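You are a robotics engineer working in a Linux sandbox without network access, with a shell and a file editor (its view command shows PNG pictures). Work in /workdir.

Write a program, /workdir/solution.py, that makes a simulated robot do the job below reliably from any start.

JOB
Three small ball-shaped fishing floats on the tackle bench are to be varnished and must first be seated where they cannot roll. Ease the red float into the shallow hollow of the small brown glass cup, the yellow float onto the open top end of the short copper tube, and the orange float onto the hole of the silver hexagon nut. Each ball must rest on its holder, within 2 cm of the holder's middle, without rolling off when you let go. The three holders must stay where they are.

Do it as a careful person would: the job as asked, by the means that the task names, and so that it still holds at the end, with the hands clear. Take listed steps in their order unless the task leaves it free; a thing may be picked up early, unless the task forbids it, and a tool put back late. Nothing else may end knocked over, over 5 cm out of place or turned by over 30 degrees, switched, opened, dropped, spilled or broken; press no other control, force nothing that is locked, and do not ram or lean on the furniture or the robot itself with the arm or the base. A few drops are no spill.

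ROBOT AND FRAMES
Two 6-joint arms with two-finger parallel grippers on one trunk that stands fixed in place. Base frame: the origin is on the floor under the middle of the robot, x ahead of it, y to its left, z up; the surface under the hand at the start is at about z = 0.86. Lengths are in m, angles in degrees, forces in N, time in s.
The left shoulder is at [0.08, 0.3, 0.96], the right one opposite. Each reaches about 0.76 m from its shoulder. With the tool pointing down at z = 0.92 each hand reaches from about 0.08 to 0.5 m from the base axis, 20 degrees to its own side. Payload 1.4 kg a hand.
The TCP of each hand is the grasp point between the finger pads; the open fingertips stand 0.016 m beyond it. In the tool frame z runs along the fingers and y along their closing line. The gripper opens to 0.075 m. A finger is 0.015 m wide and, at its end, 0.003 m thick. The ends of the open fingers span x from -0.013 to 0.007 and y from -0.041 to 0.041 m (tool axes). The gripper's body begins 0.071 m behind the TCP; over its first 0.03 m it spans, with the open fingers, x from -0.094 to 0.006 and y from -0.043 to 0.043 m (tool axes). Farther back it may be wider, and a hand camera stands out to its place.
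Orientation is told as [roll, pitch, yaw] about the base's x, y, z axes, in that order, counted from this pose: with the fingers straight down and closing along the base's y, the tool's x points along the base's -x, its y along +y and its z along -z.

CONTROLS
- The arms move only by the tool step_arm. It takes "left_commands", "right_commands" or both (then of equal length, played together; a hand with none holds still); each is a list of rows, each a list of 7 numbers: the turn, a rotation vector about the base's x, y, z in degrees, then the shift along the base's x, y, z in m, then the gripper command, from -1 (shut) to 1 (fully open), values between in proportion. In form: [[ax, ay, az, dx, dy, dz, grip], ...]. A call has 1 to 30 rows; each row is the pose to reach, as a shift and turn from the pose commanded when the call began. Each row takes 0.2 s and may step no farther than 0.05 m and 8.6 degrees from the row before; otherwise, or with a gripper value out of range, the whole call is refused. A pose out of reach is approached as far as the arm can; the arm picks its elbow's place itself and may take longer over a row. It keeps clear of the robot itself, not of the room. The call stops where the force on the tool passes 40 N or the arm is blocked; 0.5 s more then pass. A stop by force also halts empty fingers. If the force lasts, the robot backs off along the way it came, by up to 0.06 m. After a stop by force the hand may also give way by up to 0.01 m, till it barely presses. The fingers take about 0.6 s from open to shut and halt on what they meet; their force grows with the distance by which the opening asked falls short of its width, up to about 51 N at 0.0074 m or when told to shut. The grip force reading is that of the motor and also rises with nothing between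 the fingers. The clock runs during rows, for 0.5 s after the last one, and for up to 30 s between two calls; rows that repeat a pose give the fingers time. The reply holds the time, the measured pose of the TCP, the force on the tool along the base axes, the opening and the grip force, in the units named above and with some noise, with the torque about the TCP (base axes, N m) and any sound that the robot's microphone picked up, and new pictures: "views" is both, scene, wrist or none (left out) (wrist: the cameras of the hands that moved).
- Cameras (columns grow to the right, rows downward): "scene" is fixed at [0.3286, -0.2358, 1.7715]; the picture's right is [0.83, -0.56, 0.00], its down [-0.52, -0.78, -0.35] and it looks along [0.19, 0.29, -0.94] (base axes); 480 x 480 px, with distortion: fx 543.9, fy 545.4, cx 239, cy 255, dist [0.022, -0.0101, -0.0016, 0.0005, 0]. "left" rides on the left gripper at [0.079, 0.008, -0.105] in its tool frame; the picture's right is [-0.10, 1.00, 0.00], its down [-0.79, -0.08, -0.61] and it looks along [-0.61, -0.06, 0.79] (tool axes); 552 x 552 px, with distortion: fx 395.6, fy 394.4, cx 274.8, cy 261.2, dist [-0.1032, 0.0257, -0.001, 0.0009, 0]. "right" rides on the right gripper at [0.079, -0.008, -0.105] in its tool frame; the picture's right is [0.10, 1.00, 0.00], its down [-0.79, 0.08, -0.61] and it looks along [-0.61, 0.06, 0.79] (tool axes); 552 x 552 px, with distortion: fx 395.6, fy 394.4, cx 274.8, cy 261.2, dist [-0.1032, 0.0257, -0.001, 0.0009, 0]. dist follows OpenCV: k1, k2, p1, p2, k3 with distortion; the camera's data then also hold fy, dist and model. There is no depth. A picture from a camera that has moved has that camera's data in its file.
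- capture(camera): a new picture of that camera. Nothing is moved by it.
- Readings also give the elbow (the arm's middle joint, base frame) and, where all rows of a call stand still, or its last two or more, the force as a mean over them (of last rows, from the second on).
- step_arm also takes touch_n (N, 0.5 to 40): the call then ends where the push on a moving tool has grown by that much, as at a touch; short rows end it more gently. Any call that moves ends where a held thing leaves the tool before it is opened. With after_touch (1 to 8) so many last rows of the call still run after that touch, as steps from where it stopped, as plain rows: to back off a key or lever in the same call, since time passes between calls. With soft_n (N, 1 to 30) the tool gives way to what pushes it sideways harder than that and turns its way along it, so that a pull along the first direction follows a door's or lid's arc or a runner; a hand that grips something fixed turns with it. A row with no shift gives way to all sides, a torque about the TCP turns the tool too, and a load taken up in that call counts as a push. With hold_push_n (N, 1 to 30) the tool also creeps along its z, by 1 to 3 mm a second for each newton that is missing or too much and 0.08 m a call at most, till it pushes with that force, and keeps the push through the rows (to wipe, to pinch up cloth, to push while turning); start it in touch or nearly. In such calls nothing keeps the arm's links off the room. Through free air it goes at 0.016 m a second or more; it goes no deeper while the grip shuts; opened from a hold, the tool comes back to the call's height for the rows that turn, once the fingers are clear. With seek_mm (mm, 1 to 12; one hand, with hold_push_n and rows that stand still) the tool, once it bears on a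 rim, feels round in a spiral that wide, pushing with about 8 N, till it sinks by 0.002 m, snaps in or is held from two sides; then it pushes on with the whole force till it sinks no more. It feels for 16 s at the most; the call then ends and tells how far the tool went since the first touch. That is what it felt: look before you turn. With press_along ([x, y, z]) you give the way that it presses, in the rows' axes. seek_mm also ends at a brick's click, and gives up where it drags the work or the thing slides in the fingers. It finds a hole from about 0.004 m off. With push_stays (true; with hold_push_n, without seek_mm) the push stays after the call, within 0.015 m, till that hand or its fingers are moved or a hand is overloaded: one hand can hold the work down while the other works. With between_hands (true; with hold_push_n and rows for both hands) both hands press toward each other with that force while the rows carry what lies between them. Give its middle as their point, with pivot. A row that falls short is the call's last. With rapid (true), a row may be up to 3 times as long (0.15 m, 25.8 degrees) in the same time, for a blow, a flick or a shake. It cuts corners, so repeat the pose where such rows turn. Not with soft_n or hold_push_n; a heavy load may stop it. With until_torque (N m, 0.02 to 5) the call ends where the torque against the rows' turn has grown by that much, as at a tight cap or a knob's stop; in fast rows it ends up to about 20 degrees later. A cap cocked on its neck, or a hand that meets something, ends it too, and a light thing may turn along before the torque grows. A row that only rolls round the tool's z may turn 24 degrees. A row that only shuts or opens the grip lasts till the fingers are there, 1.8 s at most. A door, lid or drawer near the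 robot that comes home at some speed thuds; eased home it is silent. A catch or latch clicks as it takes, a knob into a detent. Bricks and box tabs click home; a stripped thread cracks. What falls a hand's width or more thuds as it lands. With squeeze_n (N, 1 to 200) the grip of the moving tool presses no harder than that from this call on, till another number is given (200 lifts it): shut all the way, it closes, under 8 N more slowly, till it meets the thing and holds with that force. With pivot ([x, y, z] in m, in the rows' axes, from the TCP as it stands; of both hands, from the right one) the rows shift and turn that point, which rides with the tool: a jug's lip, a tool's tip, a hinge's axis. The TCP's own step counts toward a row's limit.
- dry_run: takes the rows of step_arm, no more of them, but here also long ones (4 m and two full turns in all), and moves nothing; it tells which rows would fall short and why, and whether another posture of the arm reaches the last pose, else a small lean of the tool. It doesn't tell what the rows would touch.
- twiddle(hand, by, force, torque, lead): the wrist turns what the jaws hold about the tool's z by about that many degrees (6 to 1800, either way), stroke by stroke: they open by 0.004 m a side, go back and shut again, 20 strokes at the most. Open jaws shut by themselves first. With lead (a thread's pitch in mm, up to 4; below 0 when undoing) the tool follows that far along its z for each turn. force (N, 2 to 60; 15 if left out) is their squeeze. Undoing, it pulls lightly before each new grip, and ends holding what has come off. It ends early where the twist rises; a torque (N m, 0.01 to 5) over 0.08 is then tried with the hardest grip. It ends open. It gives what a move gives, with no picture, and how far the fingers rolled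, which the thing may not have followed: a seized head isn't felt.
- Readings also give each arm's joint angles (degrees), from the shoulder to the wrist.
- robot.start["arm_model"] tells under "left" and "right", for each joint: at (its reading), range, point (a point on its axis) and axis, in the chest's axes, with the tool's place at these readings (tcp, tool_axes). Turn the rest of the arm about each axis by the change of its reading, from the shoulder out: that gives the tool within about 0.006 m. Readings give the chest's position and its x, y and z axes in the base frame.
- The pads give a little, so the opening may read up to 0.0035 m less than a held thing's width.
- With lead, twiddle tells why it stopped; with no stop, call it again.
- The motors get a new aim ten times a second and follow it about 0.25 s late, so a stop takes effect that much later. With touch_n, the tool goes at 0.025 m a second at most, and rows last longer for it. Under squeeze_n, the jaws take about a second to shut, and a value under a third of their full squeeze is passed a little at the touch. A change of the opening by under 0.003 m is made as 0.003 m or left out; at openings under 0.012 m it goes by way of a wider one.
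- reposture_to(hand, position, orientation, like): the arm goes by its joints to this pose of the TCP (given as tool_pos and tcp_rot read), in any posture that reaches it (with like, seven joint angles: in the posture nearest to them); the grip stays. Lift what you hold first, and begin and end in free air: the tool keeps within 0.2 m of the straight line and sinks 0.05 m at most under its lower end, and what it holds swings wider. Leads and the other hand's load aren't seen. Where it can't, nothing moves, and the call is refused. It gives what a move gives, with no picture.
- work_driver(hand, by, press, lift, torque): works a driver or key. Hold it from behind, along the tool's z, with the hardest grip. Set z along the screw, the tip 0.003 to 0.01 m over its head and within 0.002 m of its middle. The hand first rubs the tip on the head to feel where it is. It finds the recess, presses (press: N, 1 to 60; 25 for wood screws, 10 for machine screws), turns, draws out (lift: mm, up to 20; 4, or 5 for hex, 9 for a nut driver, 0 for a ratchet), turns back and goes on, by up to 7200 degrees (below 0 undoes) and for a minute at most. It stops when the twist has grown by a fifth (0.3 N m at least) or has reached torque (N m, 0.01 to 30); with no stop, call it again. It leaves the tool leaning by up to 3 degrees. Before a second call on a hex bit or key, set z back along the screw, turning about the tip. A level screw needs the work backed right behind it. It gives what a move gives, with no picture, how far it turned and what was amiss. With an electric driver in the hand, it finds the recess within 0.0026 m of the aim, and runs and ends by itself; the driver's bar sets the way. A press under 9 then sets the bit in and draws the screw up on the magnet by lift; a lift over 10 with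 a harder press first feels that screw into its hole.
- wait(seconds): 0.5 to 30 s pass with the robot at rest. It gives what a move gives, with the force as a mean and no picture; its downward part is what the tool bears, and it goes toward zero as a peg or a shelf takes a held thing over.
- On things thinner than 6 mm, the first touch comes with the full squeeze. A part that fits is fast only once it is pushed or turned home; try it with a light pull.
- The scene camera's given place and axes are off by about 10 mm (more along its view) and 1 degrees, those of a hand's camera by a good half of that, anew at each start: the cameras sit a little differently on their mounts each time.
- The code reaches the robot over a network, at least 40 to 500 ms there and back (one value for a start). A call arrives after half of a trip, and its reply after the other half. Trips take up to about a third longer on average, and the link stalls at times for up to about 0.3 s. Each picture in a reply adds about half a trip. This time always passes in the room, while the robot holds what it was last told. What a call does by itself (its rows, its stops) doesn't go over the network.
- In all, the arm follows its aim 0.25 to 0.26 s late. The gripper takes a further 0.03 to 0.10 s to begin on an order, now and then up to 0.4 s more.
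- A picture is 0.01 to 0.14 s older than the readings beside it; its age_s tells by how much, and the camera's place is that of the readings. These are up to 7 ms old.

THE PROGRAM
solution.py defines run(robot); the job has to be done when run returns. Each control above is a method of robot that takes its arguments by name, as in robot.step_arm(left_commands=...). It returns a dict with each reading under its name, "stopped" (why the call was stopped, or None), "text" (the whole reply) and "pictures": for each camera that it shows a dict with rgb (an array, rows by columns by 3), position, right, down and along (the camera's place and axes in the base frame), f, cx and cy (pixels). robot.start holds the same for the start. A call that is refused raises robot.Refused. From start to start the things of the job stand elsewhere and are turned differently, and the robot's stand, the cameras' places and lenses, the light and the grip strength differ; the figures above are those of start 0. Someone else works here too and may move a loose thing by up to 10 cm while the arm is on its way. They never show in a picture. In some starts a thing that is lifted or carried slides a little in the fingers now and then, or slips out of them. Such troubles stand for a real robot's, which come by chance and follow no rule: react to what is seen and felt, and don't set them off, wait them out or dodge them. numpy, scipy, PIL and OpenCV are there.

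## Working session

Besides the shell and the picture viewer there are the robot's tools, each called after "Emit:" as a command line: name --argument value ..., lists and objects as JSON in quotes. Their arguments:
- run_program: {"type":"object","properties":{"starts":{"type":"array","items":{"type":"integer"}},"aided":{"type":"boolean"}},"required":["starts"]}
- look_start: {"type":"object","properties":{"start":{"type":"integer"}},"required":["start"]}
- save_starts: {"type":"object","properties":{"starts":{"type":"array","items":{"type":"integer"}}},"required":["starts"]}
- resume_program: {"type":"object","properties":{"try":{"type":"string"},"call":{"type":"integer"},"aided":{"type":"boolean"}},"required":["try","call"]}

Start 0 reads:
time_s: 0.0
left_tool_pos: [0.3973, 0.2994, 0.8861]
left_tcp_rot: [0.4, -0.1, -0.7]
left_wrist_force: [-0.3, -0.5, 0.0]
left_moment: [0.0, 0.0, 0.01]
left_grip_width: 0.075
left_grasp_force: 0.0
left_joint angles: [0.3, 26.6, 0.0, 93.1, 60.1, 90.4, -0.4]
left_elbow: [0.1978, 0.2991, 1.1959]
right_tool_pos: [0.3068, -0.302, 0.8847]
right_tcp_rot: [-0.3, -0.4, 0.0]
right_wrist_force: [0.0, -0.2, 1.0]
right_moment: [0.0, 0.01, -0.01]
right_grip_width: 0.075
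right_grasp_force: 0.1
right_joint angles: [-0.2, 7.8, 0.0, 118.4, 53.4, 90.3, -0.3]
right_elbow: [0.1159, -0.3001, 1.2221]
chest position: [-0.0, 0.0, 0.96]
chest axes: [[1.0, 0.0, 0.0], [0.0, 1.0, 0.0], [0.0, 0.0, 1.0]]
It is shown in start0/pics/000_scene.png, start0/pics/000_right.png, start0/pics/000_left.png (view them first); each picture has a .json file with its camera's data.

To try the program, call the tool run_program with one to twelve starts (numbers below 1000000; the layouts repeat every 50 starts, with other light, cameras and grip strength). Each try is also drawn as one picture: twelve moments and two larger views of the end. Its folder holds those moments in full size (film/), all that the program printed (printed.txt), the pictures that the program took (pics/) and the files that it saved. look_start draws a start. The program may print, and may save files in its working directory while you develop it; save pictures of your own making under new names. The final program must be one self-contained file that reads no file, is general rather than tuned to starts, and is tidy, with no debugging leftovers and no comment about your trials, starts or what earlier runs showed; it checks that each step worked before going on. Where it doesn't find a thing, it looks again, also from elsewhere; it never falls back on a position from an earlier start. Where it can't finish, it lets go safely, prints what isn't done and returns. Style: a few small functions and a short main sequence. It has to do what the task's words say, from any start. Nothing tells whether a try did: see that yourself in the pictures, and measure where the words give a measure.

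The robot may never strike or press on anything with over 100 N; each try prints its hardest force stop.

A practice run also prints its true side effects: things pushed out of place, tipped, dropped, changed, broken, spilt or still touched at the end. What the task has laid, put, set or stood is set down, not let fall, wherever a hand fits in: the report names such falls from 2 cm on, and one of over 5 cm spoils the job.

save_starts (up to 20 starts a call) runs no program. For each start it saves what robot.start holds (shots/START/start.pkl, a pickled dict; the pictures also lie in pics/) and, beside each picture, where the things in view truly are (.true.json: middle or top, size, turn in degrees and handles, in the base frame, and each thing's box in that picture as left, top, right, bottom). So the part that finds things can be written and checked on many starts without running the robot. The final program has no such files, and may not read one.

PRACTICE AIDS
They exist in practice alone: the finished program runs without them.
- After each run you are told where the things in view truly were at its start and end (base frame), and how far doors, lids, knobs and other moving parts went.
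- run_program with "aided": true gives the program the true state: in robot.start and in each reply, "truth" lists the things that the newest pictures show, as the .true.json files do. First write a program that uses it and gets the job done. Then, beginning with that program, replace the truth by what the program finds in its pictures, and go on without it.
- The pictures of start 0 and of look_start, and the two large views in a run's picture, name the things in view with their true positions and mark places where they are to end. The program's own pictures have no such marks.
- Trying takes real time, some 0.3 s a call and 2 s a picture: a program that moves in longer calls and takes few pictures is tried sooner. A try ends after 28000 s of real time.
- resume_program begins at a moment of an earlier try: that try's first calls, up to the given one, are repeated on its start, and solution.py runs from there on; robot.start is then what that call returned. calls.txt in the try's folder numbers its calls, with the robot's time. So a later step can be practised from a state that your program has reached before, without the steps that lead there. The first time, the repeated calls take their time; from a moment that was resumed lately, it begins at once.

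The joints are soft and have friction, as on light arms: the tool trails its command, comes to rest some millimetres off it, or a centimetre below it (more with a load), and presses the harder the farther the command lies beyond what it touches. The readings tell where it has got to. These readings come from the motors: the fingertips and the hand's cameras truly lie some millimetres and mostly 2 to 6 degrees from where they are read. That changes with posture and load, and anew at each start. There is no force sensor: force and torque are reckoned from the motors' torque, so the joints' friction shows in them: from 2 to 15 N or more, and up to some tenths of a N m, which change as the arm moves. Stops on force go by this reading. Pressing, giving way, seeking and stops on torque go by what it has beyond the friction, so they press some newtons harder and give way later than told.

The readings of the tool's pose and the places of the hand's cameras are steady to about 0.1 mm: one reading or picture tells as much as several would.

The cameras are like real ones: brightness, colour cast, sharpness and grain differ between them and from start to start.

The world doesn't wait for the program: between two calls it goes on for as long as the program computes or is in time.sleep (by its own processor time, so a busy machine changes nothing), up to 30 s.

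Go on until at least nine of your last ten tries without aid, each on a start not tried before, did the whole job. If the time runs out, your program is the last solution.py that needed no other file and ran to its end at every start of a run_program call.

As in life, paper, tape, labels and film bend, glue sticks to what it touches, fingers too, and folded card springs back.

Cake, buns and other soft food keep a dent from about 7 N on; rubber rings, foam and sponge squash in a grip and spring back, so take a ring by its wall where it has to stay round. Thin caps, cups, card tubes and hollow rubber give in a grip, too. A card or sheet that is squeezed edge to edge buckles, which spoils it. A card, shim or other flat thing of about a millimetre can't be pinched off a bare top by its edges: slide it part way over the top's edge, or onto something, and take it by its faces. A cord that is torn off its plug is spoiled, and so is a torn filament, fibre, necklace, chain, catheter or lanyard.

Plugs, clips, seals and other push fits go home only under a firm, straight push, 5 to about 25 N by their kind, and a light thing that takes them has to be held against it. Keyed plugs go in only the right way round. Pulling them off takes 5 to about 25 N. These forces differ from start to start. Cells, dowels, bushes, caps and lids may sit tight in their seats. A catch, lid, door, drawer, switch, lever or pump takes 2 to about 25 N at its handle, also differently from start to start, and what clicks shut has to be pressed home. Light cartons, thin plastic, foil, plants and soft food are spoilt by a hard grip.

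```bash
cd /workdir; ls -laR . | head -50; cat start0/pics/*.json; nproc; free -g; python3 -c "import cv2, scipy, numpy; print(cv2.__version__, scipy.__version__, numpy.__version__)"; pip list 2>/dev/null
```

```text
.:
total 16
drwxr-xr-x  4 agent agent 4096 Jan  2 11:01 .
drwxr-xr-x 22 root  root  4096 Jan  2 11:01 ..
drwxr-xr-x  2 agent agent 4096 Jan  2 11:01 pics
drwxr-xr-x  3 agent agent 4096 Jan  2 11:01 start0

./pics:
total 8
drwxr-xr-x 2 agent agent 4096 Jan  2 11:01 .
drwxr-xr-x 4 agent agent 4096 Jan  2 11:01 ..

./start0:
total 12
drwxr-xr-x 3 agent agent 4096 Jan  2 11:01 .
drwxr-xr-x 4 agent agent 4096 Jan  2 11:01 ..
drwxr-xr-x 2 agent agent 4096 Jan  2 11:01 pics

./start0/pics:
total 1144
drwxr-xr-x 2 agent agent   4096 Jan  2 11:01 .
drwxr-xr-x 3 agent agent   4096 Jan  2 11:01 ..
-rw-r--r-- 1 agent agent    274 Jan  1  1970 000_left.json
-rw-r--r-- 1 agent agent 404168 Jan  1  1970 000_left.png
-rw-r--r-- 1 agent agent    278 Jan  1  1970 000_right.json
-rw-r--r-- 1 agent agent 391403 Jan  1  1970 000_right.png
-rw-r--r-- 1 agent agent    275 Jan  1  1970 000_scene.json
-rw-r--r-- 1 agent agent 350860 Jan  1  1970 000_scene.png
{"position": [0.319, 0.3068, 0.9904], "right": [0.1113, 0.9937, 0.007], "down": [0.7843, -0.0921, 0.6135], "along": [0.6103, -0.0629, -0.7896], "f": 395.6, "cx": 274.8, "cy": 261.2, "fy": 394.4, "dist": [-0.1032, 0.0257, -0.001, 0.0009, 0], "model": "radial", "age_s": 0.02}{"position": [0.2266, -0.3105, 0.9881], "right": [-0.0968, 0.9953, -0.0054], "down": [0.7824, 0.0795, 0.6176], "along": [0.6152, 0.0556, -0.7865], "f": 395.6, "cx": 274.8, "cy": 261.2, "fy": 394.4, "dist": [-0.1032, 0.0257, -0.001, 0.0009, 0], "model": "radial", "age_s": 0.028}{"position": [0.3286, -0.2358, 1.7715], "right": [0.8317, -0.5552, 0.0], "down": [-0.5201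, -0.7791, -0.35], "along": [0.1943, 0.2911, -0.9368], "f": 543.9, "cx": 239.0, "cy": 255.0, "fy": 545.4, "dist": [0.022, -0.0101, -0.0016, 0.0005, 0], "model": "radial", "age_s": 0.039}2
               total        used        free      shared  buff/cache   available
Mem:               3           0           3           0           0           3
Swap:              0           0           0
4.12.0 1.16.1 2.3.5
```

View /workdir/start0/pics/000_scene.png

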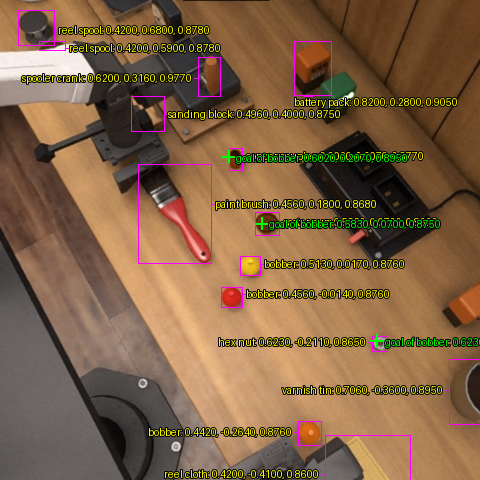

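View /workdir/start0/pics/000_right.png

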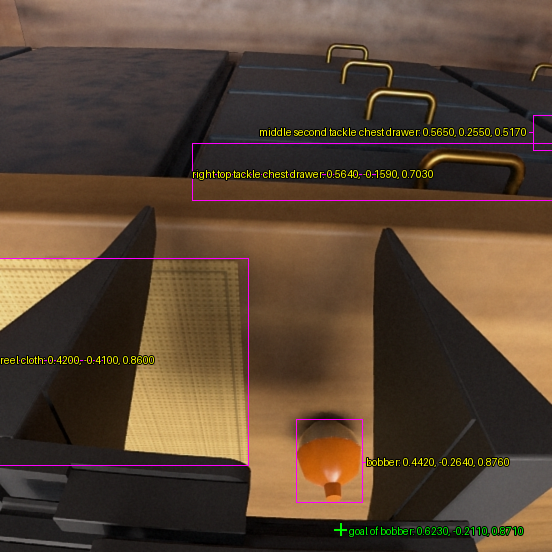

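View /workdir/start0/pics/000_left.png

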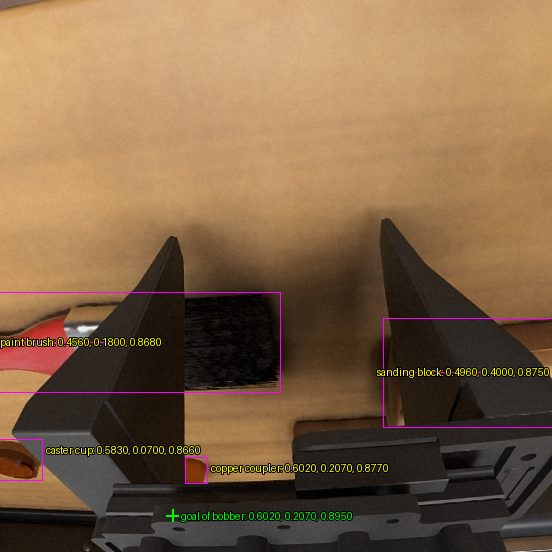

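Emit:
save_starts --starts '[0,1,2,3,4,5,6,7,8,9,10,11,12,13,14,15,16,17,18,19]'

```text
shots/0: start.pkl, pics/000_scene.true.json, pics/000_right.true.json, pics/000_left.true.json
shots/1: start.pkl, pics/000_scene.true.json, pics/000_right.true.json, pics/000_left.true.json
shots/2: start.pkl, pics/000_scene.true.json, pics/000_right.true.json, pics/000_left.true.json
shots/3: start.pkl, pics/000_scene.true.json, pics/000_right.true.json, pics/000_left.true.json
shots/4: start.pkl, pics/000_scene.true.json, pics/000_right.true.json, pics/000_left.true.json
shots/5: start.pkl, pics/000_scene.true.json, pics/000_right.true.json, pics/000_left.true.json
shots/6: start.pkl, pics/000_scene.true.json, pics/000_right.true.json, pics/000_left.true.json
shots/7: start.pkl, pics/000_scene.true.json, pics/000_right.true.json, pics/000_left.true.json
shots/8: start.pkl, pics/000_scene.true.json, pics/000_right.true.json, pics/000_left.true.json
shots/9: start.pkl, pics/000_scene.true.json, pics/000_right.true.json, pics/000_left.true.json
shots/10: start.pkl, pics/000_scene.true.json, pics/000_right.true.json, pics/000_left.true.json
shots/11: start.pkl, pics/000_scene.true.json, pics/000_right.true.json, pics/000_left.true.json
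shots/12: start.pkl, pics/000_scene.true.json, pics/000_right.true.json, pics/000_left.true.json
shots/13: start.pkl, pics/000_scene.true.json, pics/000_right.true.json, pics/000_left.true.json
shots/14: start.pkl, pics/000_scene.true.json, pics/000_right.true.json, pics/000_left.true.json
shots/15: start.pkl, pics/000_scene.true.json, pics/000_right.true.json, pics/000_left.true.json
shots/16: start.pkl, pics/000_scene.true.json, pics/000_right.true.json, pics/000_left.true.json
shots/17: start.pkl, pics/000_scene.true.json, pics/000_right.true.json, pics/000_left.true.json
shots/18: start.pkl, pics/000_scene.true.json, pics/000_right.true.json, pics/000_left.true.json
shots/19: start.pkl, pics/000_scene.true.json, pics/000_right.true.json, pics/000_left.true.json
```

```bash
cd /workdir; ls shots/0 shots/0/pics; cat shots/0/pics/000_scene.true.json; echo; python3 -c "
import pickle, pprint
s=pickle.load(open('shots/0/start.pkl','rb'))
for k,v in s.items():
    if k=='pictures':
        for c,p in v.items():
            print(c, {a:(b if a!='rgb' else b.shape) for a,b in p.items()})
    else:
        print(k, ':', v)
"
```

```text
shots/0:
pics
start.pkl

shots/0/pics:
000_left.json
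000_left.png
000_left.true.json
000_right.json
000_right.png
000_right.true.json
000_scene.json
000_scene.png
000_scene.true.json
{"time_s": 0.0, "things": [{"name": "bobber", "centre": [0.513, 0.017, 0.876], "size": [0.032, 0.032, 0.032], "yaw": -57.0, "tilt": 0, "foot_top_z": [0.86, 0.892], "box": [240, 256, 260, 275]}, {"name": "copper coupler", "centre": [0.602, 0.207, 0.877], "size": [0.024, 0.024, 0.034], "yaw": -142.0, "tilt": 0, "foot_top_z": [0.86, 0.894], "box": [229, 148, 242, 170]}, {"name": "bobber", "centre": [0.456, -0.014, 0.876], "size": [0.032, 0.032, 0.032], "yaw": -118.0, "tilt": 0, "foot_top_z": [0.86, 0.892], "box": [221, 287, 242, 307]}, {"name": "caster cup", "centre": [0.583, 0.07, 0.866], "size": [0.04, 0.04, 0.012], "yaw": -81.0, "tilt": 0, "foot_top_z": [0.86, 0.872], "box": [255, 212, 279, 235]}, {"name": "bobber", "centre": [0.442, -0.264, 0.876], "size": [0.032, 0.032, 0.032], "yaw": -61.0, "tilt": 0, "foot_top_z": [0.86, 0.892], "box": [298, 421, 321, 445]}, {"name": "hex nut", "centre": [0.623, -0.211, 0.865], "size": [0.024, 0.021, 0.01], "yaw": -179.0, "tilt": 0, "foot_top_z": [0.86, 0.87], "box": [372, 336, 387, 351]}, {"name": "paint brush", "centre": [0.456, 0.18, 0.868], "size": [0.22, 0.051, 0.017], "yaw": 90.0, "tilt": 0, "foot_top_z": [0.86, 0.877], "handles": [[0.456, 0.116, 0.868]], "box": [138, 164, 211, 263]}, {"name": "sanding block", "centre": [0.496, 0.4, 0.875], "size": [0.11, 0.062, 0.03], "yaw": 90.0, "tilt": 0, "foot_top_z": [0.86, 0.89], "box": [131, 96, 164, 131]}, {"name": "reel cloth", "centre": [0.42, -0.41, 0.86], "corners": [[0.506, -0.307, 0.86], [0.327, -0.313, 0.86], [0.334, -0.513, 0.86], [0.513, -0.507, 0.86]], "top_z": 0.86, "own_corners": [[0.513, -0.507, 0.86], [0.506, -0.307, 0.86], [0.327, -0.313, 0.86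], [0.334, -0.513, 0.86]], "lies_open": 1.0, "box": [325, 435, 410, 509]}, {"name": "spooler crank", "centre": [0.62, 0.316, 0.977], "handles": [[0.62, 0.307, 0.997]], "moves": "turns", "axis": [0.0, 0.0, -1.0], "pivot": [0.62, 0.345, 0.922], "now": 0.0, "shut_open": [0.0, 360.0], "box": [198, 57, 220, 96]}, {"name": "reel spool", "centre": [0.42, 0.59, 0.878], "size": [0.058, 0.058, 0.036], "yaw": -90.0, "tilt": 0, "foot_top_z": [0.86, 0.896], "box": [39, 41, 65, 50]}, {"name": "right top tackle chest drawer", "centre": [0.564, -0.159, 0.703], "handles": [[0.329, -0.158, 0.725]], "moves": "slides", "axis": [-1.0, 0.0, 0.0], "now": 0.0, "shut_open": [0.0, 0.385]}, {"name": "reel spool", "centre": [0.42, 0.68, 0.878], "size": [0.058, 0.058, 0.036], "yaw": -90.0, "tilt": 0, "foot_top_z": [0.86, 0.896], "box": [18, 10, 54, 45]}, {"name": "varnish tin", "centre": [0.706, -0.36, 0.895], "size": [0.09, 0.088, 0.07], "yaw": 0.0, "tilt": 0, "foot_top_z": [0.86, 0.93], "box": [449, 359, 493, 424]}, {"name": "middle second tackle chest drawer", "centre": [0.565, 0.255, 0.517], "handles": [[0.329, 0.255, 0.54]], "moves": "slides", "axis": [-1.0, 0.0, 0.0], "now": 0.0, "shut_open": [0.0, 0.385]}, {"name": "battery pack", "centre": [0.82, 0.28, 0.905], "size": [0.056, 0.042, 0.09], "yaw": 0.0, "tilt": 0, "foot_top_z": [0.86, 0.95], "box": [294, 41, 331, 95]}]}
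stopped : None
text : time_s: 0.0
left_tool_pos: [0.3973, 0.2994, 0.8861]
left_tcp_rot: [0.4, -0.1, -0.7]
left_wrist_force: [-0.3, -0.5, 0.0]
left_moment: [0.0, 0.0, 0.01]
left_grip_width: 0.075
left_grasp_force: 0.0
left_joint angles: [0.3, 26.6, 0.0, 93.1, 60.1, 90.4, -0.4]
left_elbow: [0.1978, 0.2991, 1.1959]
right_tool_pos: [0.3068, -0.302, 0.8847]
right_tcp_rot: [-0.3, -0.4, 0.0]
right_wrist_force: [0.0, -0.2, 1.0]
right_moment: [0.0, 0.01, -0.01]
right_grip_width: 0.075
right_grasp_force: 0.1
right_joint angles: [-0.2, 7.8, 0.0, 118.4, 53.4, 90.3, -0.3]
right_elbow: [0.1159, -0.3001, 1.2221]
chest position: [-0.0, 0.0, 0.96]
chest axes: [[1.0, 0.0, 0.0], [0.0, 1.0, 0.0], [0.0, 0.0, 1.0]]
time_s : 0.0
left_tool_pos : [0.3973, 0.2994, 0.8861]
left_tcp_rot : [0.4, -0.1, -0.7]
left_wrist_force : [-0.3, -0.5, 0.0]
left_moment : [0.0, 0.0, 0.01]
left_grip_width : 0.075
left_grasp_force : 0.0
left_joint angles : [0.3, 26.6, 0.0, 93.1, 60.1, 90.4, -0.4]
left_elbow : [0.1978, 0.2991, 1.1959]
right_tool_pos : [0.3068, -0.302, 0.8847]
right_tcp_rot : [-0.3, -0.4, 0.0]
right_wrist_force : [0.0, -0.2, 1.0]
right_moment : [0.0, 0.01, -0.01]
right_grip_width : 0.075
right_grasp_force : 0.1
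right_joint angles : [-0.2, 7.8, 0.0, 118.4, 53.4, 90.3, -0.3]
right_elbow : [0.1159, -0.3001, 1.2221]
chest position : [-0.0, 0.0, 0.96]
chest axes : [[1.0, 0.0, 0.0], [0.0, 1.0, 0.0], [0.0, 0.0, 1.0]]
scene {'position': array([ 0.3286, -0.2358,  1.7715]), 'right': array([ 0.8317, -0.5552,  0.    ]), 'down': array([-0.5201, -0.7791, -0.35  ]), 'along': array([ 0.1943,  0.2911, -0.9368]), 'f': 543.9, 'cx': 239.0, 'cy': 255.0, 'fy': 545.4, 'dist': array([ 0.022 , -0.0101, -0.0016,  0.0005,  0.    ]), 'model': 'radial', 'age_s': 0.039, 'rgb': (480, 480, 3)}
right {'position': array([ 0.2266, -0.3105,  0.9881]), 'right': array([-0.0968,  0.9953, -0.0054]), 'down': array([0.7824, 0.0795, 0.6176]), 'along': array([ 0.6152,  0.0556, -0.7865]), 'f': 395.6, 'cx': 274.8, 'cy': 261.2, 'fy': 394.4, 'dist': array([-0.1032,  0.0257, -0.001 ,  0.0009,  0.    ]), 'model': 'radial', 'age_s': 0.028, 'rgb': (552, 552, 3)}
left {'position': array([0.319 , 0.3068, 0.9904]), 'right': array([0.1113, 0.9937, 0.007 ]), 'down': array([ 0.7843, -0.0921,  0.6135]), 'along': array([ 0.6103, -0.0629, -0.7896]), 'f': 395.6, 'cx': 274.8, 'cy': 261.2, 'fy': 394.4, 'dist': array([-0.1032,  0.0257, -0.001 ,  0.0009,  0.    ]), 'model': 'radial', 'age_s': 0.02, 'rgb': (552, 552, 3)}
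arm_model : {'left': {'at': [0.31, 26.61, 0.0, 93.15, 60.11, 90.38, -0.39], 'range': [[-148.0, 173.0], [-88.0, 118.0], [0.0, 0.0], [2.0, 175.0], [-88.0, 88.0], [2.0, 178.0], [-118.0, 118.0]], 'point': [[0.06, 0.3, -0.0409], [0.08, 0.2999, 0.0], [0.08, 0.2999, 0.0], [0.1982, 0.2992, 0.236], [0.4407, 0.2979, 0.1665], [0.4804, 0.2977, 0.0926], [0.441, 0.2982, 0.0572]], 'axis': [[0.0, 0.0, -1.0], [0.0055, 1.0, 0.0], [0.0, 0.0, 0.0], [0.0055, 1.0, 0.0], [0.0055, 1.0, 0.0], [1.0, -0.0055, 0.0024], [-0.0024, -0.0065, 1.0]], 'slides': [False, False, False, False, False, False, False], 'tcp': [0.3973, 0.2995, -0.0739], 'tool_axes': [[-0.9999, 0.0123, -0.0023], [0.0122, 0.9999, 0.0066], [0.0024, 0.0065, -1.0]]}, 'right': {'at': [-0.24, 7.81, 0.0, 118.39, 53.37, 90.29, -0.28], 'range': [[-148.0, 173.0], [-88.0, 118.0], [0.0, 0.0], [2.0, 175.0], [-88.0, 88.0], [2.0, 178.0], [-118.0, 118.0]], 'point': [[0.06, -0.3, -0.0409], [0.08, -0.3001, 0.0], [0.08, -0.3001, 0.0], [0.1159, -0.3002, 0.2616], [0.349, -0.3012, 0.1653], [0.3891, -0.3014, 0.0916], [0.3498, -0.3014, 0.056]], 'axis': [[0.0, 0.0, 1.0], [0.0042, 1.0, 0.0], [0.0, 0.0, 0.0], [0.0042, 1.0, 0.0], [0.0042, 1.0, 0.0], [-1.0, 0.0042, -0.0075], [0.0075, -0.005, -1.0]], 'slides': [False, False, False, False, False, False, False], 'tcp': [0.3068, -0.3021, -0.0753], 'tool_axes': [[-1.0, -0.0007, -0.0075], [-0.0007, 1.0, -0.005], [0.0075, -0.005, -1.0]]}}
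```

```bash
cd /workdir; mkdir -p dev; cat > dev/mosaic.py <<'E'
import cv2, sys, numpy as np
def mosaic(files, cols, out, scale=1.0):
    ims=[cv2.imread(f) for f in files]
    h=max(i.shape[0] for i in ims); w=max(i.shape[1] for i in ims)
    rows=(len(ims)+cols-1)//cols
    M=np.zeros((rows*h,cols*w,3),np.uint8)
    for k,i in enumerate(ims):
        r,c=divmod(k,cols)
        M[r*h:r*h+i.shape[0],c*w:c*w+i.shape[1]]=i
    if scale!=1: M=cv2.resize(M,None,fx=scale,fy=scale,interpolation=cv2.INTER_AREA)
    cv2.imwrite(out,M)
if __name__=='__main__':
    mosaic(sys.argv[4:],int(sys.argv[2]),sys.argv[1],float(sys.argv[3]))
E
python3 dev/mosaic.py dev/m0.png 3 1 $(for i in 0 1 2 3 4 5 6 7 8; do echo shots/$i/pics/000_scene.png; done)
python3 dev/mosaic.py dev/m1.png 4 1 $(for i in 9 10 11 12 13 14 15 16 17 18 19; do echo shots/$i/pics/000_scene.png; done)
```

```text
(no output)
```

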